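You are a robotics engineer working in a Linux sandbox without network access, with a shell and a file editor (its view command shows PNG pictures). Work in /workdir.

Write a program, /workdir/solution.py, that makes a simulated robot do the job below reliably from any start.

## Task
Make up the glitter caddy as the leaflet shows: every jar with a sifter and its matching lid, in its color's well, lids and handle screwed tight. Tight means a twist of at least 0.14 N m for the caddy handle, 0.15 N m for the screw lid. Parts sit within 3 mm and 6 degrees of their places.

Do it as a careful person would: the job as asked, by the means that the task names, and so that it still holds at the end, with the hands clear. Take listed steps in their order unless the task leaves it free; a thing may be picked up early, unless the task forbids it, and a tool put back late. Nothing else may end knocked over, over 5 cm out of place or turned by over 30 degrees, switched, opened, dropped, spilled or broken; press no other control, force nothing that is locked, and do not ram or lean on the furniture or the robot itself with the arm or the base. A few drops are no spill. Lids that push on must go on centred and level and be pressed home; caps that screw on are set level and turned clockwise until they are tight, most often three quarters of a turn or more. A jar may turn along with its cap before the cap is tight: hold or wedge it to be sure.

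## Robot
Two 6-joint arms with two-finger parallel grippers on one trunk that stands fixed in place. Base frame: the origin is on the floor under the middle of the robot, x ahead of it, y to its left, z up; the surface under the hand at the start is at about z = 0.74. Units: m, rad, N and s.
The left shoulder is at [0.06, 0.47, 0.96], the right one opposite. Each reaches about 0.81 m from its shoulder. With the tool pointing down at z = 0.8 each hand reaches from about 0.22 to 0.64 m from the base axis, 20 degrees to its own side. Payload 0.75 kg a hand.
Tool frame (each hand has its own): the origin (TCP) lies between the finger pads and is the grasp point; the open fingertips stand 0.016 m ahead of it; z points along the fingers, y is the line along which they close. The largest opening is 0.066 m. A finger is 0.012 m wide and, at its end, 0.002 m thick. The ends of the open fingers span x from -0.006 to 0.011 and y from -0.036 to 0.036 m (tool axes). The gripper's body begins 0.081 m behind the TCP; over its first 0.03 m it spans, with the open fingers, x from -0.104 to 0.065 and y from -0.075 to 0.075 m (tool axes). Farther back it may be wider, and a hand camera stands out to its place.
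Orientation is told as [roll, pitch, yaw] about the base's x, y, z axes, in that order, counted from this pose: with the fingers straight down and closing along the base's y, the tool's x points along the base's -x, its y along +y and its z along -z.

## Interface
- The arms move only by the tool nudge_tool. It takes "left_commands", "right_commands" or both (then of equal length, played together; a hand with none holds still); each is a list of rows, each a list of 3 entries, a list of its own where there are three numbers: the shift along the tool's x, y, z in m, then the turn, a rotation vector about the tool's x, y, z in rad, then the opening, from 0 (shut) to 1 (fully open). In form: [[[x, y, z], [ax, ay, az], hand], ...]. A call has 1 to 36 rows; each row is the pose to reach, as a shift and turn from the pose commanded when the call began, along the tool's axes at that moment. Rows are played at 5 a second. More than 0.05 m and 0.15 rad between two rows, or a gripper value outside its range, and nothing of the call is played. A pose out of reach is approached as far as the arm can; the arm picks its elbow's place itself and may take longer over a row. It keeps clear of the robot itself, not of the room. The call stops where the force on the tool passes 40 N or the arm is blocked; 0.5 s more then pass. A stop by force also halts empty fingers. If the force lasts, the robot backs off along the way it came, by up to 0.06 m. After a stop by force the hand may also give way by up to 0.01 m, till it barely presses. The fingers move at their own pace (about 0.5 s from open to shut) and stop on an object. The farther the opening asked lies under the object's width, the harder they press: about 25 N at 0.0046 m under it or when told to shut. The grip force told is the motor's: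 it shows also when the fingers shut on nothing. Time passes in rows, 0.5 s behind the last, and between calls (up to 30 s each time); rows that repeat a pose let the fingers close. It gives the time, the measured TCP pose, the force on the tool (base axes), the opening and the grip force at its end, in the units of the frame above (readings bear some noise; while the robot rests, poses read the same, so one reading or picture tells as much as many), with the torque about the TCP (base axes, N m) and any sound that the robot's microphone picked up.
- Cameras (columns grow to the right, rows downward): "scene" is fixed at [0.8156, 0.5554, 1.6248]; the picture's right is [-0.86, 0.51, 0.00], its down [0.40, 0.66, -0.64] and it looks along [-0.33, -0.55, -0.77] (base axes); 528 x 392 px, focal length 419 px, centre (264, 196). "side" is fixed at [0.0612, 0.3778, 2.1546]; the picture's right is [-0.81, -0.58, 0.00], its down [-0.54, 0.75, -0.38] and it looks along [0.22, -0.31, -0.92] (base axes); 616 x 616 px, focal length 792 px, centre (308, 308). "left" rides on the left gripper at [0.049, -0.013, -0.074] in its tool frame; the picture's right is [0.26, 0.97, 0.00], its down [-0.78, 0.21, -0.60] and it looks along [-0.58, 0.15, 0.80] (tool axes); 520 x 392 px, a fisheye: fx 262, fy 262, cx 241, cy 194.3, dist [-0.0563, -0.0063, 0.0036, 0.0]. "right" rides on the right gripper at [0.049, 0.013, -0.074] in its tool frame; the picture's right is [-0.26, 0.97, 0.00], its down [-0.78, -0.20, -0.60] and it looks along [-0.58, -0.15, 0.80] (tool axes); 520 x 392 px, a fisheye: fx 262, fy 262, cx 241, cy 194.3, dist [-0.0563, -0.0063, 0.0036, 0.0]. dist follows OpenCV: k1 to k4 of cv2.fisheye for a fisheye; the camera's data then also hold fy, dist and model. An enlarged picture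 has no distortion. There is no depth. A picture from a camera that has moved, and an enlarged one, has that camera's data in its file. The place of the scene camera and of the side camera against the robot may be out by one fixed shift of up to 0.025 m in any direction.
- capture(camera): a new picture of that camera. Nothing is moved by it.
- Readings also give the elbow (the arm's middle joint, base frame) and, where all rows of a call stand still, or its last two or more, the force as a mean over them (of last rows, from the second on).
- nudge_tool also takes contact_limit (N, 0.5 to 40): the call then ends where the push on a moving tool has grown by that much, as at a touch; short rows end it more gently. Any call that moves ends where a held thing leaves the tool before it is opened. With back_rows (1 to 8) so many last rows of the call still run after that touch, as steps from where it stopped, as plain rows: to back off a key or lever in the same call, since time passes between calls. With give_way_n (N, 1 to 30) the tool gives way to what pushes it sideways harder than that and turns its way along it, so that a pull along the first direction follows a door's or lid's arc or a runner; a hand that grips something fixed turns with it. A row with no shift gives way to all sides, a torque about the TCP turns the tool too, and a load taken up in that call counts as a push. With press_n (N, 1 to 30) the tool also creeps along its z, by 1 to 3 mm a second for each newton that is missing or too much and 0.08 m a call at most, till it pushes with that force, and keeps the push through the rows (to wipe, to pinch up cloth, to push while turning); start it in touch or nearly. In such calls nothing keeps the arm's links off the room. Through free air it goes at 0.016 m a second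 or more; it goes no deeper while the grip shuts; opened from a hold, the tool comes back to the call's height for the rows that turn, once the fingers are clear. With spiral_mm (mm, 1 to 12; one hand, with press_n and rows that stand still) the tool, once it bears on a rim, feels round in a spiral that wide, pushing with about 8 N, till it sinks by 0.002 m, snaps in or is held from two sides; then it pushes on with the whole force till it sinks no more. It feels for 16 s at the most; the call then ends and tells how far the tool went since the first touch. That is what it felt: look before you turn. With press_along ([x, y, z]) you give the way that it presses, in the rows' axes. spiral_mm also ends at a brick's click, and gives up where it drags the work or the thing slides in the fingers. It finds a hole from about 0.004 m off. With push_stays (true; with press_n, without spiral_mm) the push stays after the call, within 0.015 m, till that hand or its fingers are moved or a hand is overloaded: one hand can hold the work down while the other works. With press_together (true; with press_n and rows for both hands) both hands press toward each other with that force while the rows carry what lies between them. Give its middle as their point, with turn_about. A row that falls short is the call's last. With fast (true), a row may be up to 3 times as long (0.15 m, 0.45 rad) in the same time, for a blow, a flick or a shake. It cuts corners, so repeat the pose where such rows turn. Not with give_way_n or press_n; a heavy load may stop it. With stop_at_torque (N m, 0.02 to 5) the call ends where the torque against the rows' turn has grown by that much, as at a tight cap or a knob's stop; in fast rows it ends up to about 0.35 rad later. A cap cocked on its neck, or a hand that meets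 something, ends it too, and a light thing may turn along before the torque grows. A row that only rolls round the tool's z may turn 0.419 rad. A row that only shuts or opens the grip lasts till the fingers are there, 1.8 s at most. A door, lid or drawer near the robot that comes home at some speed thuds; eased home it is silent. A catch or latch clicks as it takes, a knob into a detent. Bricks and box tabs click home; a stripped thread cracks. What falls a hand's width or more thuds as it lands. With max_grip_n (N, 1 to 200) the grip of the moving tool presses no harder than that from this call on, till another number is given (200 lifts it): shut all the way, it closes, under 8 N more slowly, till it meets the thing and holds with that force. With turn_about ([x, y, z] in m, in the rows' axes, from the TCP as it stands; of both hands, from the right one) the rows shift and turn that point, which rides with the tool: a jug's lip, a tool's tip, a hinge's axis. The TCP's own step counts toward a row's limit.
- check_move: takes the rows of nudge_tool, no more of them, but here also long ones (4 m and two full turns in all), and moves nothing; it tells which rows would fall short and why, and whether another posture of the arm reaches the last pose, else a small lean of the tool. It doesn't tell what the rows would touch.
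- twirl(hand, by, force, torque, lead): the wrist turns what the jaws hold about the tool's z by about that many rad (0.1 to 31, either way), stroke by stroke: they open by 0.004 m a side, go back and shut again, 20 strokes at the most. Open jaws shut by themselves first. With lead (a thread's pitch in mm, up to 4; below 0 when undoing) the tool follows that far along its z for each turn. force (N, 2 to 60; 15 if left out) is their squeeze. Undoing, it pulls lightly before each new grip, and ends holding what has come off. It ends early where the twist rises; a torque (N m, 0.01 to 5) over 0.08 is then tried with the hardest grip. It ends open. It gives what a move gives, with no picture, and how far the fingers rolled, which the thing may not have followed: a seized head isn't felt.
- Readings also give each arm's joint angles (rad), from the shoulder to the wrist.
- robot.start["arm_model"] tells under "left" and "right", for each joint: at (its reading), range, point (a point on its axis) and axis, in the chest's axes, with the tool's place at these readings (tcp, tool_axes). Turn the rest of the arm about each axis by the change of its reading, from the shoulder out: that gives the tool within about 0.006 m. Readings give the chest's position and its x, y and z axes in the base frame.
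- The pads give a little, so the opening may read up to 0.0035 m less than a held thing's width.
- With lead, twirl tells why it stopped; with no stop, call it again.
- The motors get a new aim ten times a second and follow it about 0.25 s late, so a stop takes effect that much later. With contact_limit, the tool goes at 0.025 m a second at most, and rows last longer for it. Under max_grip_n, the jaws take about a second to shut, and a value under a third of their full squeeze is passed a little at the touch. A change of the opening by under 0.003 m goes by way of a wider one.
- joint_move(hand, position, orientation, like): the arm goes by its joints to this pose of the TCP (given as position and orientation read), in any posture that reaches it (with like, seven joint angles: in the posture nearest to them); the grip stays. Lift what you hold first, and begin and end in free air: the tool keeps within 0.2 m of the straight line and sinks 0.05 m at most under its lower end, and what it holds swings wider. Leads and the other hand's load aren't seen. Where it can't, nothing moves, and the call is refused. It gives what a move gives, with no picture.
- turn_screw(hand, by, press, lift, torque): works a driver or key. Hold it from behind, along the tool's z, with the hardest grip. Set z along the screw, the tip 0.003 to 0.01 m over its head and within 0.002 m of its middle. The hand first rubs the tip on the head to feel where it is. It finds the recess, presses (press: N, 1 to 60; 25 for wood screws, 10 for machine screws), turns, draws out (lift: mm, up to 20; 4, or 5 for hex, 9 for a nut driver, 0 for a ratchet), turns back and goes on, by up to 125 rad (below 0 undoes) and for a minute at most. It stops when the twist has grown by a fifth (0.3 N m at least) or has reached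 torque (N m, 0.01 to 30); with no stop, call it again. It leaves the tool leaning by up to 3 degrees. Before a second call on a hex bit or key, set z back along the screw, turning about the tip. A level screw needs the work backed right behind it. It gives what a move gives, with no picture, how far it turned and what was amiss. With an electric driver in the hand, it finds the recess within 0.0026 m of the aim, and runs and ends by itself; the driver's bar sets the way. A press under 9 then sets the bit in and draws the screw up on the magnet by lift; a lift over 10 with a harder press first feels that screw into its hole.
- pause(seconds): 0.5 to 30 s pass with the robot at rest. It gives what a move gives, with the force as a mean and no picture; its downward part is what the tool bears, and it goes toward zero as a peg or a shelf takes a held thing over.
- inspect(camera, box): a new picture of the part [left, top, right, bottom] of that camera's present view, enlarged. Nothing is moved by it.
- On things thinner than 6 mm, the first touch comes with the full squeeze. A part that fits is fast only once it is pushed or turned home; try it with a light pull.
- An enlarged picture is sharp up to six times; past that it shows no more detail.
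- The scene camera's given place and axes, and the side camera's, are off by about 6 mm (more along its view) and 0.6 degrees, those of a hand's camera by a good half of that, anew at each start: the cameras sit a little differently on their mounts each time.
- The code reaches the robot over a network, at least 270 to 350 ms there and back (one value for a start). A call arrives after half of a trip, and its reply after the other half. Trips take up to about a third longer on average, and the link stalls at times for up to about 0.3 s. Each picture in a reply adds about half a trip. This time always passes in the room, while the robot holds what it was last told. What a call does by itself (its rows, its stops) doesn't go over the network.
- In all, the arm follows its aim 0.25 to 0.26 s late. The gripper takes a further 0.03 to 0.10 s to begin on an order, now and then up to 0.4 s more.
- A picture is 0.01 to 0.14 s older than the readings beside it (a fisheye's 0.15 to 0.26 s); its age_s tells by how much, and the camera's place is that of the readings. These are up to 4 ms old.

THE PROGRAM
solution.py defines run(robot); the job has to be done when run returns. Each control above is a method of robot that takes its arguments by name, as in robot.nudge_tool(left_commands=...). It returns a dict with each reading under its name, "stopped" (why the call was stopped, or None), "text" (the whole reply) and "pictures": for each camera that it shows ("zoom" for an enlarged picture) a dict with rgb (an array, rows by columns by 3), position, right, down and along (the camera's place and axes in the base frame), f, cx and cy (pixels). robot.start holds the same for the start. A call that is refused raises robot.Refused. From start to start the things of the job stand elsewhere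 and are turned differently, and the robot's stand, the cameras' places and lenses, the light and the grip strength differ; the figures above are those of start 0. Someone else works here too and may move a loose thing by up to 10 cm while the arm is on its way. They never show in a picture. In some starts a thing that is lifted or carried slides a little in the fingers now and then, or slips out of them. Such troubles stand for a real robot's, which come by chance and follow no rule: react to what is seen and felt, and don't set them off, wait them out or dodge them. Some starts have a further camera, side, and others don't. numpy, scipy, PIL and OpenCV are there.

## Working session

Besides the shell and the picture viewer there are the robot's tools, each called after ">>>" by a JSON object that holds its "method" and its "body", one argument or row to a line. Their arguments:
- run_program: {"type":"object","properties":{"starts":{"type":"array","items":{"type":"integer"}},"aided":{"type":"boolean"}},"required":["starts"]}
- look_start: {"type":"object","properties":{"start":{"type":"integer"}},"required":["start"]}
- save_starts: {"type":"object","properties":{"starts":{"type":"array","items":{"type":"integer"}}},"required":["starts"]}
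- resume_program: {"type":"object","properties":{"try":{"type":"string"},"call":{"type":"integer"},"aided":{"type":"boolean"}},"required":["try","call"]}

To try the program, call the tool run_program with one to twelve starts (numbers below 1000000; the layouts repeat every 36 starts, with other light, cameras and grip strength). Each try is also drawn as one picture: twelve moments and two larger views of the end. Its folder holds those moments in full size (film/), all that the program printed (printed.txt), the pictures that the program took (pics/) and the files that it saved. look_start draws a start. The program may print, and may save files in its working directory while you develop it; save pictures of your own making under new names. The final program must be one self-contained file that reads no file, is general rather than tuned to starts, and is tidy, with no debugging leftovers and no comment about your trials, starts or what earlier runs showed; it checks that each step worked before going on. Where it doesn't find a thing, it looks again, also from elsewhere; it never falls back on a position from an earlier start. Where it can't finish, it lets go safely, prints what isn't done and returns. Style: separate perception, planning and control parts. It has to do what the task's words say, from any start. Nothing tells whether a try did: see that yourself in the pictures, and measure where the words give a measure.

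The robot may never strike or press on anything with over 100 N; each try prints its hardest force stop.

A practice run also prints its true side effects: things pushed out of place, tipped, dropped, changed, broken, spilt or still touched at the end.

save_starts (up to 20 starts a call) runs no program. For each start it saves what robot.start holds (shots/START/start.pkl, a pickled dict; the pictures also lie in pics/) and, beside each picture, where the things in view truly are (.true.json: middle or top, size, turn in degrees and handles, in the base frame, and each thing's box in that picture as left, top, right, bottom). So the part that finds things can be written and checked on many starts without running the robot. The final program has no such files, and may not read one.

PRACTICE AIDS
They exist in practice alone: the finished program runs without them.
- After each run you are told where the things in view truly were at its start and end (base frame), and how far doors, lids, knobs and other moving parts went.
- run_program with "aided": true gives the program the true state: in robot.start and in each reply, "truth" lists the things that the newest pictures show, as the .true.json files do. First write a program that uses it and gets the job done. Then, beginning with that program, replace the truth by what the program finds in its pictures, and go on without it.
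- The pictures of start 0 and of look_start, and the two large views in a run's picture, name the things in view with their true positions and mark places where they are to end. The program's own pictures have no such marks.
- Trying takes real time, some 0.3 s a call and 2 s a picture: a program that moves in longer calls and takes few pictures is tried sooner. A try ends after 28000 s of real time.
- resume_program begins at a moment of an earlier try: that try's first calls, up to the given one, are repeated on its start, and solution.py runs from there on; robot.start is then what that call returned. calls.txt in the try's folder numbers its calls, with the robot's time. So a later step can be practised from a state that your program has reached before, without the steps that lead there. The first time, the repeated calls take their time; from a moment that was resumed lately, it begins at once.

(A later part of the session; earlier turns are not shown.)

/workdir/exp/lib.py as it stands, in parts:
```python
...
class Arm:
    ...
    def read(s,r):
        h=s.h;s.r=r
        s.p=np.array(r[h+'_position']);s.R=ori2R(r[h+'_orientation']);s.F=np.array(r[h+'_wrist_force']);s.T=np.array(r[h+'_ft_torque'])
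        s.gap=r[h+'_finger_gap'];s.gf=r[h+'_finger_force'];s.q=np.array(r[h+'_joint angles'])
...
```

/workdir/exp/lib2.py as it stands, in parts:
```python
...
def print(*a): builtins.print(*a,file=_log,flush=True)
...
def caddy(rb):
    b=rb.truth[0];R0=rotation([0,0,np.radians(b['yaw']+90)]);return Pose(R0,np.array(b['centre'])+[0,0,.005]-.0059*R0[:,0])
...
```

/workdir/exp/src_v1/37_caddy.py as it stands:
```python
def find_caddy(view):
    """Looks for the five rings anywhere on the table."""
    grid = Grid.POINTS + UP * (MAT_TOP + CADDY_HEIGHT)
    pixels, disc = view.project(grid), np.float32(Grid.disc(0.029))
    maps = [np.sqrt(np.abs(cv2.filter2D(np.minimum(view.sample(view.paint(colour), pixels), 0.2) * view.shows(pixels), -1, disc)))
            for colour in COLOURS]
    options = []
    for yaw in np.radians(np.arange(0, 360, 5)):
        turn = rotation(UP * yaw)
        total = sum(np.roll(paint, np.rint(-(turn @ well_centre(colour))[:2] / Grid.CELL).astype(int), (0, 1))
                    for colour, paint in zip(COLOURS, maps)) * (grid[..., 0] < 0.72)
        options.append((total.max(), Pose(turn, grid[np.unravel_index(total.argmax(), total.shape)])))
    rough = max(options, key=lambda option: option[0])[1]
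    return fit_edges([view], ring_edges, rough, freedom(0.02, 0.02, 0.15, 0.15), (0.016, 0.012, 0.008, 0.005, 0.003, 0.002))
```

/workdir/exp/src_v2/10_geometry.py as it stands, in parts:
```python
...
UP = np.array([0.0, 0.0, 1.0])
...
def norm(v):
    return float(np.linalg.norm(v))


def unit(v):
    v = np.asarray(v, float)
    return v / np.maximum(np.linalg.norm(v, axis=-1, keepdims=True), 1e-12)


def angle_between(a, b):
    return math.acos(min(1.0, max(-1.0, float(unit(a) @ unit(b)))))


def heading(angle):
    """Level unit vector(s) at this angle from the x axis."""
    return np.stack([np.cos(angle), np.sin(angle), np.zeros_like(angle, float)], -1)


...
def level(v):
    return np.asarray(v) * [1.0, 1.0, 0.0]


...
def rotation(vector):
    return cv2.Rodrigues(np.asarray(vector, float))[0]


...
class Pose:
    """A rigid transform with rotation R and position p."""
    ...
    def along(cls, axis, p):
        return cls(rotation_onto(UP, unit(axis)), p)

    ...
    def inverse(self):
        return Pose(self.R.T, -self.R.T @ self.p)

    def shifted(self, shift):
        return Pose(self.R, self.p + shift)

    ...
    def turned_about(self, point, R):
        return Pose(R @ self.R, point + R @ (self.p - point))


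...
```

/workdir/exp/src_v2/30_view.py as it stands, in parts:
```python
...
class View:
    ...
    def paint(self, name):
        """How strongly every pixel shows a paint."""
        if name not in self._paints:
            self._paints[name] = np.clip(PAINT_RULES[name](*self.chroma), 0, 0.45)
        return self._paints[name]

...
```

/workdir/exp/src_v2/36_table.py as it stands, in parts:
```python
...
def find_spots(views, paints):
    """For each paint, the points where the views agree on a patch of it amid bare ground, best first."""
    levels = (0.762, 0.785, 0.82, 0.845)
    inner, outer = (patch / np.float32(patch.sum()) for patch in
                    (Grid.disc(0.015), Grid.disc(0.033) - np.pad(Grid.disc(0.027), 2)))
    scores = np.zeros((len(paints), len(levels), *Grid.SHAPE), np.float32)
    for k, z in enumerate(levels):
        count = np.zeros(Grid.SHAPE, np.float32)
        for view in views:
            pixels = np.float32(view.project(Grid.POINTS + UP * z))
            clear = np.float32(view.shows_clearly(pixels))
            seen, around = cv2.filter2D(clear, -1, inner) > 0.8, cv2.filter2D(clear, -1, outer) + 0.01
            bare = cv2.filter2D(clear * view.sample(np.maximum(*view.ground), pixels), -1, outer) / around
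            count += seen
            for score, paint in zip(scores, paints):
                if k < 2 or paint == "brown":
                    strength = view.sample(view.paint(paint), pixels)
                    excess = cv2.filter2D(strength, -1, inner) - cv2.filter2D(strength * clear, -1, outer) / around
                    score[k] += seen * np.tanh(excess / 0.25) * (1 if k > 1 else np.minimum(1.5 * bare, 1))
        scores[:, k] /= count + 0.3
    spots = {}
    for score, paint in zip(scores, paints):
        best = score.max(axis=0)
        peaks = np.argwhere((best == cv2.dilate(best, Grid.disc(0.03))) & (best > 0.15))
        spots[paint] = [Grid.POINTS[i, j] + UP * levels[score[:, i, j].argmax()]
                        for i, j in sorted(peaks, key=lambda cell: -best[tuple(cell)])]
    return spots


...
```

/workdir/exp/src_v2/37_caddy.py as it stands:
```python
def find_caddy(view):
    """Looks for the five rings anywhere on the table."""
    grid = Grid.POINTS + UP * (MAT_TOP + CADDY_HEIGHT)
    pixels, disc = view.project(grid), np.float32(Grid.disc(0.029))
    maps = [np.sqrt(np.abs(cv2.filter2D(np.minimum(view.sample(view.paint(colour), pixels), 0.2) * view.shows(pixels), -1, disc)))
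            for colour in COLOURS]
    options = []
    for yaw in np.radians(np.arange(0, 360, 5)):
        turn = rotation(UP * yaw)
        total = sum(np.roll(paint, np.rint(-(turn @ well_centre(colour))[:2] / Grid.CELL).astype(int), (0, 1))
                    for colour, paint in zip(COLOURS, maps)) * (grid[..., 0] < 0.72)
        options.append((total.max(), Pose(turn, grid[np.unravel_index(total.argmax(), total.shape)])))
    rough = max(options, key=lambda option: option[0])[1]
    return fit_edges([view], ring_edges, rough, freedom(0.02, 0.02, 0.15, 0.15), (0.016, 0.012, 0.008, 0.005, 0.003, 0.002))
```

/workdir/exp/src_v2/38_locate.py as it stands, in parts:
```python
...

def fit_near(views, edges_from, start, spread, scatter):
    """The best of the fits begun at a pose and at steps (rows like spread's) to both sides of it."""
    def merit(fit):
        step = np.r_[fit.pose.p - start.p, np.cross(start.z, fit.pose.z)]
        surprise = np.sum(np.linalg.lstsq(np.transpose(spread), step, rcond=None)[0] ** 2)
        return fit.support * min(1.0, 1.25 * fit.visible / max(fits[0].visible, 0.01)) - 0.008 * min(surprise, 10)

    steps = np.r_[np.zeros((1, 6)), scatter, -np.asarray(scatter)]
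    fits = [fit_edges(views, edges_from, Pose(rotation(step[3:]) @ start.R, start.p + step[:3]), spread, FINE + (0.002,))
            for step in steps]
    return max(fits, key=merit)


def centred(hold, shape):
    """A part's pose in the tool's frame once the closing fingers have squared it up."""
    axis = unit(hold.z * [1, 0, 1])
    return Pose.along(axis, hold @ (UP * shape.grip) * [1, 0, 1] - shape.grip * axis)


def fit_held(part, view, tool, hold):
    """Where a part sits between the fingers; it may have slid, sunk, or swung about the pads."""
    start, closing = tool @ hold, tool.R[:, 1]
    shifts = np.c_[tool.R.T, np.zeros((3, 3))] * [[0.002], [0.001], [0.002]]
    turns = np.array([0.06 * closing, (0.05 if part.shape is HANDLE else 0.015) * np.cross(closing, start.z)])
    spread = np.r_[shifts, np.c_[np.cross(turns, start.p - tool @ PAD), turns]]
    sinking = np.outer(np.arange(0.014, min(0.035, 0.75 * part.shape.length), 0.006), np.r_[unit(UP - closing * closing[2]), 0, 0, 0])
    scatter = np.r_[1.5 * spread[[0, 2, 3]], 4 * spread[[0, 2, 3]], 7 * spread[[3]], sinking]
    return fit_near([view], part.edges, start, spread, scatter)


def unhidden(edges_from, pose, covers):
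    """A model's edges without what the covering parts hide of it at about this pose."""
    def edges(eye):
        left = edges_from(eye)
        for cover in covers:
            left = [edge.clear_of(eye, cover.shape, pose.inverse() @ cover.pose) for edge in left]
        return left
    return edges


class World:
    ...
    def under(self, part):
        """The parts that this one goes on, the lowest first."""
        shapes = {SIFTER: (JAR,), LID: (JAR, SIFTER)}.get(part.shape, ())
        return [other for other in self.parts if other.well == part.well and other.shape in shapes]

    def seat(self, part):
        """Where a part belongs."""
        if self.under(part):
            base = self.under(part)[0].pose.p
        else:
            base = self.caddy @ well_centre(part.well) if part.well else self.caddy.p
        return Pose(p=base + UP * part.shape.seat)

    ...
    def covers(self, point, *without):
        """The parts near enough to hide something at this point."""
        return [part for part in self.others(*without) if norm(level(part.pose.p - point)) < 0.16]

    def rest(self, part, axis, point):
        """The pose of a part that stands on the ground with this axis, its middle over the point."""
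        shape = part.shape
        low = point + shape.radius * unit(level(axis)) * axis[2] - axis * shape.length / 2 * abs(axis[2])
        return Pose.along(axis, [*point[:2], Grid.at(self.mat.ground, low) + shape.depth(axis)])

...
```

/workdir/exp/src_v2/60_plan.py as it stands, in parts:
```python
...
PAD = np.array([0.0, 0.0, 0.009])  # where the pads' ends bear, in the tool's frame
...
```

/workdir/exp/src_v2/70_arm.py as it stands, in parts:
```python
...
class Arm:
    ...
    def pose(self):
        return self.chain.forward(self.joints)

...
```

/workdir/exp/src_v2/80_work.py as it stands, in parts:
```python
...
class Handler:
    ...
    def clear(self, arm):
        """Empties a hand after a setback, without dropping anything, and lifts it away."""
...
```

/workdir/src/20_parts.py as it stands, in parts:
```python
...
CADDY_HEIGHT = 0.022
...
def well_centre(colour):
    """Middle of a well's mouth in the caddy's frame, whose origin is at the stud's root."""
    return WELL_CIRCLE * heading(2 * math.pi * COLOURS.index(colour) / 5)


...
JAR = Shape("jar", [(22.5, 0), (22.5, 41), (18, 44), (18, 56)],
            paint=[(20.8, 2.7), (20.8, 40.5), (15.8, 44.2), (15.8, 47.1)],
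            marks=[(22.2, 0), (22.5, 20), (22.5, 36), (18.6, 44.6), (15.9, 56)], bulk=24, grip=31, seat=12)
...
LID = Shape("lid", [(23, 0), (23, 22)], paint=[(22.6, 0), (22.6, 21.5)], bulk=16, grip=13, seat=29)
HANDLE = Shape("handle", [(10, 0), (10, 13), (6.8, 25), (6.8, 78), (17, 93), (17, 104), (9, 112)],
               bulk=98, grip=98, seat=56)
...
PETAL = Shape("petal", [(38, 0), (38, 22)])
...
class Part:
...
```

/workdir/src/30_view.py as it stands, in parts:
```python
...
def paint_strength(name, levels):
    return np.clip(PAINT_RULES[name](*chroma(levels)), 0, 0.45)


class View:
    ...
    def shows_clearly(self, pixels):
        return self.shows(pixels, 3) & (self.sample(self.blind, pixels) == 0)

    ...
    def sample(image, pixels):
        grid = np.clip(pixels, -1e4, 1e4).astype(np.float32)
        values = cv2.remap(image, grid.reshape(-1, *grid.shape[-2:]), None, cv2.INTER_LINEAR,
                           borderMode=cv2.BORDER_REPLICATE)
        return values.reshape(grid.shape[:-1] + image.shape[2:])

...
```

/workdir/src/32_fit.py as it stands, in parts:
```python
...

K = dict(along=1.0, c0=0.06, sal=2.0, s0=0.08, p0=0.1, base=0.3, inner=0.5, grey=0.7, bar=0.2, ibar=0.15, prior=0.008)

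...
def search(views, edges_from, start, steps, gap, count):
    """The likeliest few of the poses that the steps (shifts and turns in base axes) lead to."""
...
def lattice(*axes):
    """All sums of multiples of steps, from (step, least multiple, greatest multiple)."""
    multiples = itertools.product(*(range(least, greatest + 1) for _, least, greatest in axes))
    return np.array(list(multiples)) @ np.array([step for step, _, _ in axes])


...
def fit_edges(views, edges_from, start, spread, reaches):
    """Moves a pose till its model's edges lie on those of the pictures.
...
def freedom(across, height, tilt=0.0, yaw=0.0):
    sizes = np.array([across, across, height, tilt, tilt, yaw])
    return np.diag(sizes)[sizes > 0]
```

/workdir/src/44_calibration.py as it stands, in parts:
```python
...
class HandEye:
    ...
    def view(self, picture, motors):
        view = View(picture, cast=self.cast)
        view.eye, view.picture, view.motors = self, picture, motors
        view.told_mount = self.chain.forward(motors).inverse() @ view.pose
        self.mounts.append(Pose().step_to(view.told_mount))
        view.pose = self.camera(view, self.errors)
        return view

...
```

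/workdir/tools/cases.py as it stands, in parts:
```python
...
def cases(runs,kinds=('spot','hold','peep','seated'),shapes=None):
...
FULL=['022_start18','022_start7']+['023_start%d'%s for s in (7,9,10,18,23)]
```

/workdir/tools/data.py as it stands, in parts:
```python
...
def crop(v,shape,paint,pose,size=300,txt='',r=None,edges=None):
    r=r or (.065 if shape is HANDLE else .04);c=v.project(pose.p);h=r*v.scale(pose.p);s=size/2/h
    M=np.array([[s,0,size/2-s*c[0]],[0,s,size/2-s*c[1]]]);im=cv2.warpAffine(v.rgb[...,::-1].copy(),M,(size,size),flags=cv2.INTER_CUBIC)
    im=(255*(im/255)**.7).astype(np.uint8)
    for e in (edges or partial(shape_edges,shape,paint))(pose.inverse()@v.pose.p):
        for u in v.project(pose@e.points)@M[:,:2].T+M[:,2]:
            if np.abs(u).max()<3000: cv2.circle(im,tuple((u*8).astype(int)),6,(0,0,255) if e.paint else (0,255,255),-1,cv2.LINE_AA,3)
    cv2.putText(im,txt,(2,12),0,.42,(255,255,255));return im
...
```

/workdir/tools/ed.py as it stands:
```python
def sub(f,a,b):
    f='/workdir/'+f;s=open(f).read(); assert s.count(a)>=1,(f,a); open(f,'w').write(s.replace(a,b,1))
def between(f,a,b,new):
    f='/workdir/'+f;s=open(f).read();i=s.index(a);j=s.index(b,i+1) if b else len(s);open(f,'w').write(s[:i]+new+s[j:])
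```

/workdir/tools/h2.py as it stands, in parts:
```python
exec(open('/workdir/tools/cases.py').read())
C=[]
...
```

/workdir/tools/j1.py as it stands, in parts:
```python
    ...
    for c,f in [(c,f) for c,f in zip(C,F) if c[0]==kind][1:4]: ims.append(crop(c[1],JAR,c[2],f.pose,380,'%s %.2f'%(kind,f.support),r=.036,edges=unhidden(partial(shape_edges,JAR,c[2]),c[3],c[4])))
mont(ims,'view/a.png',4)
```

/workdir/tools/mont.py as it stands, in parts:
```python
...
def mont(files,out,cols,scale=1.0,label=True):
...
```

```bash
cd /workdir && python - <<'EOF'
exec(open('/workdir/tools/ed.py').read())
sub('src/20_parts.py','[(10, 0), (10, 13), (6.8, 25), (6.8, 78), (17, 93), (17, 104), (9, 112)]','[(10, 0), (10, 11), (6.8, 27), (6.8, 79.5), (16.7, 91.5), (16.7, 104), (8, 112)]')
f='src/38_locate.py'
between(f,'def fit_near(','def centred(','''def fit_near(views, edges_from, start, spread, steps):
    """The best fit at a pose or, where the pictures say so, at one of the steps away from it."""
    def merit(fit):
        step = np.r_[fit.pose.p - start.p, np.cross(start.z, fit.pose.z)]
        surprise = np.sum(np.linalg.lstsq(np.transpose(spread), step, rcond=None)[0] ** 2)
        return (fit.support - K["bar"]) * fit.length / max(fits[0].length, 0.05) - K["prior"] * min(surprise, 10)

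    starts = [start] + [fit.pose for fit in search(views, edges_from, start, steps, K.get("gap", 0.001), 4)]
    fits = [fit_edges(views, edges_from, pose, spread, (0.004, 0.002)) for pose in starts]
    return max(fits, key=merit)


def around(across, height=0.0, stride=0.002):
    """Steps that cover shifts of up to these sizes."""
    counts = np.rint(np.array([across, across, height]) / stride).astype(int)
    return lattice(*((stride * axis, -count, count) for axis, count in zip(np.eye(6), counts)))


''')
between(f,'    sinking = np.outer(','def unhidden(','''    sinking = np.r_[unit(closing * closing[2] - UP), 0, 0, 0] * 0.002
    slips = lattice((np.r_[np.cross(sinking[:3], closing), 0, 0, 0], -5, 5),
                    (sinking, -4, int(min(0.034, 0.75 * part.shape.length) / 0.002)), (spread[3], -7, 7))
    return fit_near([view], part.edges, start, spread, slips)


''')
sub('src/36_table.py','view.sample(view.paint(colour), pixels)','paint_strength(colour, levels)')
sub('src/36_table.py','''    maps = [np.sqrt''','''    levels = view.sample(view.levels, pixels)
    maps = [np.sqrt''')
sub('src/36_table.py','strength = view.sample(view.paint(paint), pixels)','strength = paint_strength(paint, colours)')
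sub('src/36_table.py','''            clear = np.float32(view.shows_clearly(pixels))
''','''            colours, clear = view.sample(view.levels, pixels), np.float32(view.shows_clearly(pixels))
''')
EOF
cat > tools/bench.py <<'EOF'
"""near fits from disturbed starts: error at the part's foot, support when there and when not"""
exec(open('/workdir/tools/cases.py').read())
import collections
cv2.setNumThreads(1)
def edges_of(c):
    W,p=c['W'],c['part']
    return p.edges if c['kind'] in('hold','peep') else unhidden(p.edges,p.pose,W.covers(p.pose.p,p,*W.under(p)))
def reference(c):
    p=c['part'];ax=UP if c['true']['tilt']<=1 else p.pose.z
    if p.shape is HANDLE and c['kind']!='spot': ax=-c['tool'].z
    if abs(np.degrees(angle_between(ax,UP))-c['true']['tilt'])>4: return None
    return fit_edges([c['view']],edges_of(c),Pose.along(ax,c['true']['p']+UP*.001),freedom(.0008,.001,.015),(.003,.002))
def run_case(c,rng,absent=False):
    p,v,ref=c['part'],c['view'],c['ref'].pose
    if c['kind'] in('hold','peep'):
        T=c['tool'];st=ref.turned_about(T@PAD,rotation(T.R[:,1]*rng.uniform(-.15,.15))).shifted(T.R@[rng.uniform(-.006,.006),0,rng.uniform(-.006,.003)])
        return fit_held(p,v,T,T.inverse()@st)
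    d=np.r_[rng.uniform(-.003,.003,2),rng.uniform(-.002,.002)]
    if absent: d=d+rng.uniform(.02,.06)*heading(rng.uniform(0,6.3))
    st=Pose(rotation(np.r_[rng.normal(0,.02,2),0])@ref.R,ref.p+d)
    return fit_near([v],edges_of(c),st,freedom(.003,.0015,.03,.03),around(.008,.002))
def bench(C,show=True):
    R=collections.defaultdict(list);rng=np.random.default_rng(1)
    for c in C:
        f=run_case(c,rng);foot=-UP*c['part'].shape.length/2
        err=norm(level(f.pose@foot-c['ref'].pose@foot))*1000
        neg=run_case(c,rng,True).support if c['kind'] in('spot','seated') else 0
        R[c['part'].shape.name,c['kind']].append((err,f.support,neg,c['run'][:3]+'_'+c['run'][9:]+'#%d'%c['n']));c['fit']=f
        c['view'].__dict__.pop('levels',None)
    for k,r in sorted(R.items()) if show else ():
        a=np.array([x[:3] for x in r]);print(k,len(r),'err50/90 %.1f %.1f'%tuple(np.percentile(a[:,0],[50,90])),'sup',np.percentile(a[:,1],[0,10,50]),'neg',np.percentile(a[:,2],[90,100]),' '.join('%s:%.1f/%.2f'%(x[3],x[0],x[1]) for x in r if x[0]>1.6))
    return R
def gather(runs,**k):
    C=[]
    for c in cases(runs,**k):
        c['ref']=reference(c);c['view'].__dict__.pop('levels',None);c['W'].clutter=None
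        if c['ref']: C.append(c)
    return C
if len(sys.argv)>1:
    C=gather(FULL);t=time.process_time();bench(C);print(len(C),time.process_time()-t)
EOF
OMP_NUM_THREADS=1 OPENBLAS_NUM_THREADS=1 python tools/bench.py x
```

```text
('handle', 'hold') 4 err50/90 0.2 0.3 sup [0.61 0.61 0.63] neg [0. 0.] 
('handle', 'peep') 4 err50/90 0.1 0.6 sup [0.61 0.63 0.69] neg [0. 0.] 
('handle', 'spot') 2 err50/90 0.2 0.3 sup [0.67 0.68 0.7 ] neg [0.1  0.11] 
('jar', 'hold') 38 err50/90 0.3 2.3 sup [0.33 0.44 0.6 ] neg [0. 0.] 022_7#259:2.0/0.51 023_7#253:4.6/0.65 023_7#277:3.1/0.47 023_7#295:3.0/0.54 023_23#142:1.8/0.58 023_23#176:3.7/0.70
('jar', 'peep') 37 err50/90 0.6 3.3 sup [0.17 0.24 0.55] neg [0. 0.] 023_7#256:1.9/0.32 023_9#206:3.3/0.19 023_9#225:6.1/0.23 023_10#178:2.5/0.22 023_18#62:3.4/0.32 023_23#120:7.1/0.17 023_23#179:5.0/0.30
('jar', 'seated') 21 err50/90 1.1 3.3 sup [0.25 0.31 0.45] neg [0.23 0.28] 023_9#147:4.6/0.30 023_9#172:1.8/0.49 023_9#194:4.4/0.36 023_18#134:1.7/0.49 023_18#173:1.8/0.49 023_23#189:3.3/0.39
('jar', 'spot') 49 err50/90 0.3 0.9 sup [0.43 0.57 0.71] neg [0.07 0.2 ] 023_10#127:2.3/0.73
('lid', 'hold') 15 err50/90 0.2 0.6 sup [0.73 0.76 0.87] neg [0. 0.] 
('lid', 'peep') 16 err50/90 0.2 1.7 sup [0.55 0.76 0.85] neg [0. 0.] 023_9#356:7.1/0.55 023_9#364:2.1/0.84
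('lid', 'seated') 25 err50/90 0.5 1.9 sup [0.63 0.68 0.75] neg [0.23 0.31] 023_9#463:1.9/0.67 023_9#472:2.0/0.69 023_9#567:1.8/0.74 023_9#576:2.0/0.66 023_9#585:1.6/0.71
('lid', 'spot') 21 err50/90 0.3 0.6 sup [0.84 0.84 0.89] neg [0.15 0.18] 
('sifter', 'hold') 21 err50/90 0.3 1.0 sup [0.67 0.7  0.77] neg [0. 0.] 
('sifter', 'peep') 22 err50/90 0.4 0.9 sup [0.41 0.62 0.77] neg [0. 0.] 023_7#333:1.8/0.75
('sifter', 'seated') 14 err50/90 0.3 1.6 sup [0.61 0.66 0.74] neg [0.27 0.48] 023_9#343:1.9/0.73
('sifter', 'spot') 26 err50/90 0.3 1.0 sup [0.79 0.82 0.94] neg [0.17 0.36] 023_9#325:1.7/0.81
315 49.13829320500001Traceback (most recent call last):
  File "<stdin>", line 30, in <module>
  File "<string>", line 2, in sub
AssertionError: ('/workdir/src/36_table.py', 'view.sample(view.paint(colour), pixels)')
```

```bash
cd /workdir && python - <<'EOF'
exec(open('/workdir/tools/ed.py').read())
sub('src/37_caddy.py','view.sample(view.paint(colour), pixels)','paint_strength(colour, levels)')
sub('src/37_caddy.py','''    maps = [np.sqrt''','''    levels = view.sample(view.levels, pixels)
    maps = [np.sqrt''')
sub('src/36_table.py','strength = view.sample(view.paint(paint), pixels)','strength = paint_strength(paint, colours)')
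sub('src/36_table.py','''            clear = np.float32(view.shows_clearly(pixels))
''','''            colours, clear = view.sample(view.levels, pixels), np.float32(view.shows_clearly(pixels))
''')
exec(open('/workdir/tools/bench.py').read())
C=gather(FULL,shapes=(JAR,),kinds=('peep','seated'));ims=[]
for c in sorted(C,key=lambda c:c['ref'].support)[:12]:
    ims.append(crop(c['view'],JAR,c['part'].paint,c['ref'].pose,380,'%s#%d %.2f'%(c['run'],c['n'],c['ref'].support),edges=lambda eye:edges_of(c)(eye)[:1],r=.036))
mont(ims,'view/a.png',4)
EOF
```

```text
(no output)
```

View /workdir/view/a.png

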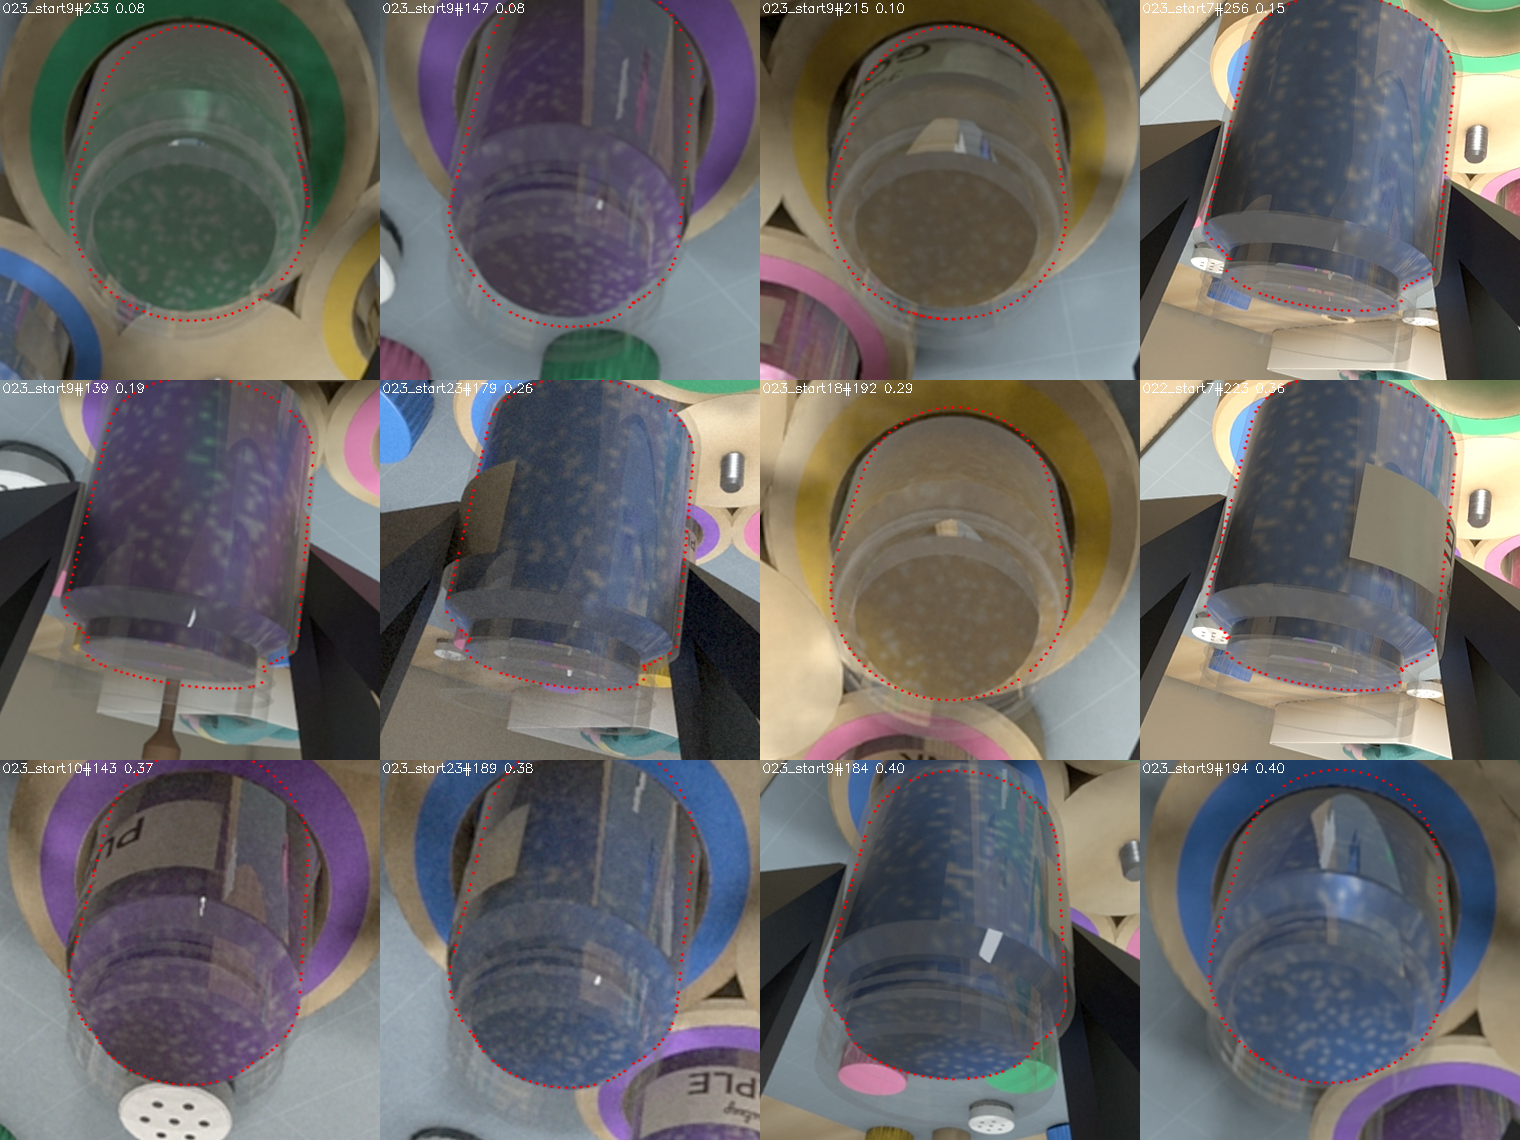

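```bash
cd /workdir && python - <<'EOF'
exec(open('/workdir/tools/ed.py').read())
sub('tools/bench.py','''    return fit_edges([c['view']],edges_of(c),Pose.along(ax,c['true']['p']+UP*.001),freedom(.0008,.001,.015),(.003,.002))''','''    P=c['true']['p'];W=c['W']
    if c['kind'] in('peep','seated') and norm(level(P-W.caddy.p))<.14:
        b=[t for t in c['e']['truth'] if 'base' in t['name']][0];R0=rotation([0,0,np.radians(b['yaw']+90)]);T=P_(c['e']['G'])@Pose(R0,np.array(b['centre'])+[0,0,.005]-.0059*R0[:,0])
        f=fit_edges([c['view']],unhidden(ring_edges,W.caddy,W.covers(W.caddy.p)),W.caddy,freedom(.003,.003,0,.04),(.005,.003,.002))
        P=(f.pose@T.inverse())@P
    return max((fit_edges([c['view']],edges_of(c),Pose.along(ax,P+dz*UP),freedom(.0008,.001,.015),(.003,.002)) for dz in(-.002,0,.002)),key=lambda f:f.support)''')
sub('tools/bench.py',"unhidden(p.edges,p.pose,W.covers(p.pose.p,p,*W.under(p)))","W.edges(p)")
sub('src/38_locate.py','''    def rest(self''','''    def edges(self, part):
        """The edges of a part that its neighbours and, for a jar, its well leave in sight."""
        covers = self.covers(part.pose.p, part, *self.under(part))
        if part.shape is JAR and norm(part.pose.p - self.seat(part).p) < 0.02:
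            covers.append(Part(PETAL, None, pose=Pose(p=self.caddy @ well_centre(part.well) - UP * CADDY_HEIGHT / 2)))
        return unhidden(part.edges, part.pose, covers)

    def rest(self''')
EOF
cat > tools/tune.py <<'EOF'
import sys;args=sys.argv[1:];sys.argv=sys.argv[:1]
exec(open('/workdir/tools/bench.py').read())
C=gather(FULL,shapes=(JAR,));C=[c for i,c in enumerate(C) if c['kind']!='spot' or c['ref'].support<.6]
def ev(tag):
    R=bench(C,False);o=[]
    for k in sorted(R):
        a=np.array([x[:3] for x in R[k]]);o.append('%s %.2f n%d s%.2f'%(k[1],np.minimum(a[:,0],3).mean(),(a[:,0]>2).sum(),np.percentile(a[:,1],10))+(' neg%.2f'%np.percentile(a[:,2],90) if a[:,2].any() else ''))
    print('%-12s'%tag,' | '.join(o),flush=True)
ev('base')
for a in args:
    old=dict(K);K.update({x.split('=')[0]:float(x.split('=')[1]) for x in a.split(',')});ev(a);K.clear();K.update(old)
EOF
export OMP_NUM_THREADS=1 OPENBLAS_NUM_THREADS=1
python tools/tune.py along=2 along=3 c0=0.03 c0=0.1 p0=0.05 base=0.55 grey=0.4 > /tmp/a & python tools/tune.py inner=1 sal=4 s0=0.04 gap=0.0007 gap=0.0014 ibar=0.05 prior=0.003 >/tmp/b; wait; cat /tmp/a /tmp/b
```

```text
base         hold 0.66 n5 s0.38 | peep 0.91 n8 s0.26 | seated 1.00 n3 s0.55 neg0.20 | spot 0.50 n0 s0.47 neg-0.04
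along=2      hold 0.67 n5 s0.36 | peep 0.81 n6 s0.25 | seated 1.00 n3 s0.52 neg0.16 | spot 0.57 n1 s0.46 neg-0.04
along=3      hold 0.75 n6 s0.35 | peep 0.77 n6 s0.25 | seated 1.01 n3 s0.48 neg0.16 | spot 0.60 n1 s0.45 neg-0.03
c0=0.03      hold 0.60 n4 s0.55 | peep 0.92 n8 s0.37 | seated 1.03 n4 s0.75 neg0.32 | spot 0.46 n0 s0.66 neg0.07
c0=0.1       hold 0.76 n7 s0.23 | peep 0.91 n7 s0.17 | seated 1.02 n3 s0.37 neg0.10 | spot 0.65 n1 s0.30 neg-0.12
p0=0.05      hold 0.59 n4 s0.46 | peep 0.78 n5 s0.29 | seated 0.98 n3 s0.61 neg0.21 | spot 0.60 n0 s0.52 neg-0.04
base=0.55    hold 0.61 n5 s0.55 | peep 0.63 n5 s0.38 | seated 0.98 n3 s0.61 neg0.26 | spot 0.53 n0 s0.54 neg0.01
grey=0.4     hold 0.61 n5 s0.50 | peep 0.98 n9 s0.32 | seated 0.90 n3 s0.72 neg0.24 | spot 0.54 n1 s0.61 neg0.03
base         hold 0.66 n5 s0.38 | peep 0.91 n8 s0.26 | seated 1.00 n3 s0.55 neg0.20 | spot 0.50 n0 s0.47 neg-0.04
inner=1      hold 0.72 n7 s0.38 | peep 0.85 n8 s0.23 | seated 1.01 n3 s0.55 neg0.18 | spot 0.54 n0 s0.45 neg-0.02
sal=4        hold 0.71 n6 s0.38 | peep 0.83 n7 s0.26 | seated 1.04 n3 s0.55 neg0.18 | spot 0.50 n0 s0.47 neg-0.07
s0=0.04      hold 0.71 n6 s0.38 | peep 1.00 n10 s0.21 | seated 1.00 n3 s0.55 neg0.18 | spot 0.53 n0 s0.47 neg-0.04
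gap=0.0007   hold 0.54 n3 s0.38 | peep 0.45 n2 s0.31 | seated 1.04 n3 s0.55 neg0.18 | spot 0.56 n0 s0.46 neg-0.04
gap=0.0014   hold 0.79 n7 s0.33 | peep 1.04 n9 s0.22 | seated 0.99 n3 s0.55 neg0.20 | spot 0.57 n0 s0.44 neg-0.02
ibar=0.05    hold 0.70 n6 s0.64 | peep 1.01 n9 s0.48 | seated 1.04 n3 s0.88 neg0.53 | spot 0.50 n0 s0.79 neg0.24
prior=0.003  hold 0.65 n5 s0.38 | peep 0.92 n8 s0.27 | seated 1.05 n3 s0.55 neg0.20 | spot 0.50 n0 s0.47 neg-0.03
```

```bash
cd /workdir && python - <<'EOF'
exec(open('/workdir/tools/ed.py').read())
f='src/38_locate.py'
sub(f,'K.get("gap", 0.001), 4)','K["gap"], int(K["count"]))')
sub(f,'spread, (0.004, 0.002)) for pose in starts]','spread, (K["reach"], 0.002)) for pose in starts]')
between(f,'    sinking = np.r_[unit','    return fit_near([view], part.edges, start, spread, slips)','''    st = K["stride"]
    sinking = np.r_[unit(closing * closing[2] - UP), 0, 0, 0] * st
    slips = lattice((np.r_[np.cross(sinking[:3], closing), 0, 0, 0], -int(0.01 / st), int(0.01 / st)),
                    (sinking, -int(0.008 / st), int(min(0.034, 0.75 * part.shape.length) / st)), (spread[3], -7, 7))
''')
between('src/32_fit.py','K = dict(','\n','K = dict(along=1.5, c0=0.04, sal=3.0, s0=0.08, p0=0.07, base=0.4, inner=0.6, grey=0.7, bar=0.2, ibar=0.17, prior=0.008, gap=0.0007, count=4, stride=0.002, reach=0.004)')
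EOF
export OMP_NUM_THREADS=1 OPENBLAS_NUM_THREADS=1
python tools/tune.py gap=0.0005 count=8 stride=0.0015 stride=0.0015,gap=0.0005 > /tmp/a & python tools/tune.py reach=0.003 reach=0.002 s0=0.14 inner=1 >/tmp/b; wait; cat /tmp/a /tmp/b
```

```text
base         hold 0.47 n3 s0.56 | peep 0.47 n3 s0.37 | seated 0.68 n1 s0.63 neg0.21 | spot 0.41 n0 s0.57 neg-0.08
gap=0.0005   hold 0.39 n2 s0.54 | peep 0.49 n3 s0.41 | seated 0.71 n1 s0.63 neg0.21 | spot 0.55 n0 s0.58 neg-0.08
count=8      hold 0.48 n3 s0.56 | peep 0.46 n3 s0.40 | seated 0.65 n1 s0.63 neg0.21 | spot 0.64 n0 s0.58 neg-0.06
stride=0.0015 hold 0.46 n3 s0.56 | peep 0.55 n4 s0.38 | seated 0.68 n1 s0.63 neg0.21 | spot 0.41 n0 s0.57 neg-0.08
stride=0.0015,gap=0.0005 hold 0.45 n3 s0.56 | peep 0.42 n3 s0.41 | seated 0.71 n1 s0.63 neg0.21 | spot 0.55 n0 s0.58 neg-0.08
base         hold 0.47 n3 s0.56 | peep 0.47 n3 s0.37 | seated 0.68 n1 s0.63 neg0.21 | spot 0.41 n0 s0.57 neg-0.08
reach=0.003  hold 0.39 n2 s0.53 | peep 0.56 n4 s0.33 | seated 0.60 n1 s0.65 neg0.21 | spot 0.43 n0 s0.57 neg-0.04
reach=0.002  hold 0.47 n3 s0.56 | peep 0.54 n3 s0.33 | seated 0.64 n1 s0.65 neg0.21 | spot 0.31 n0 s0.60 neg-0.08
s0=0.14      hold 0.48 n3 s0.56 | peep 0.48 n3 s0.37 | seated 0.68 n1 s0.63 neg0.21 | spot 0.41 n0 s0.57 neg-0.08
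inner=1      hold 0.46 n3 s0.56 | peep 0.63 n5 s0.36 | seated 0.62 n1 s0.65 neg0.21 | spot 0.41 n0 s0.57 neg-0.06
```

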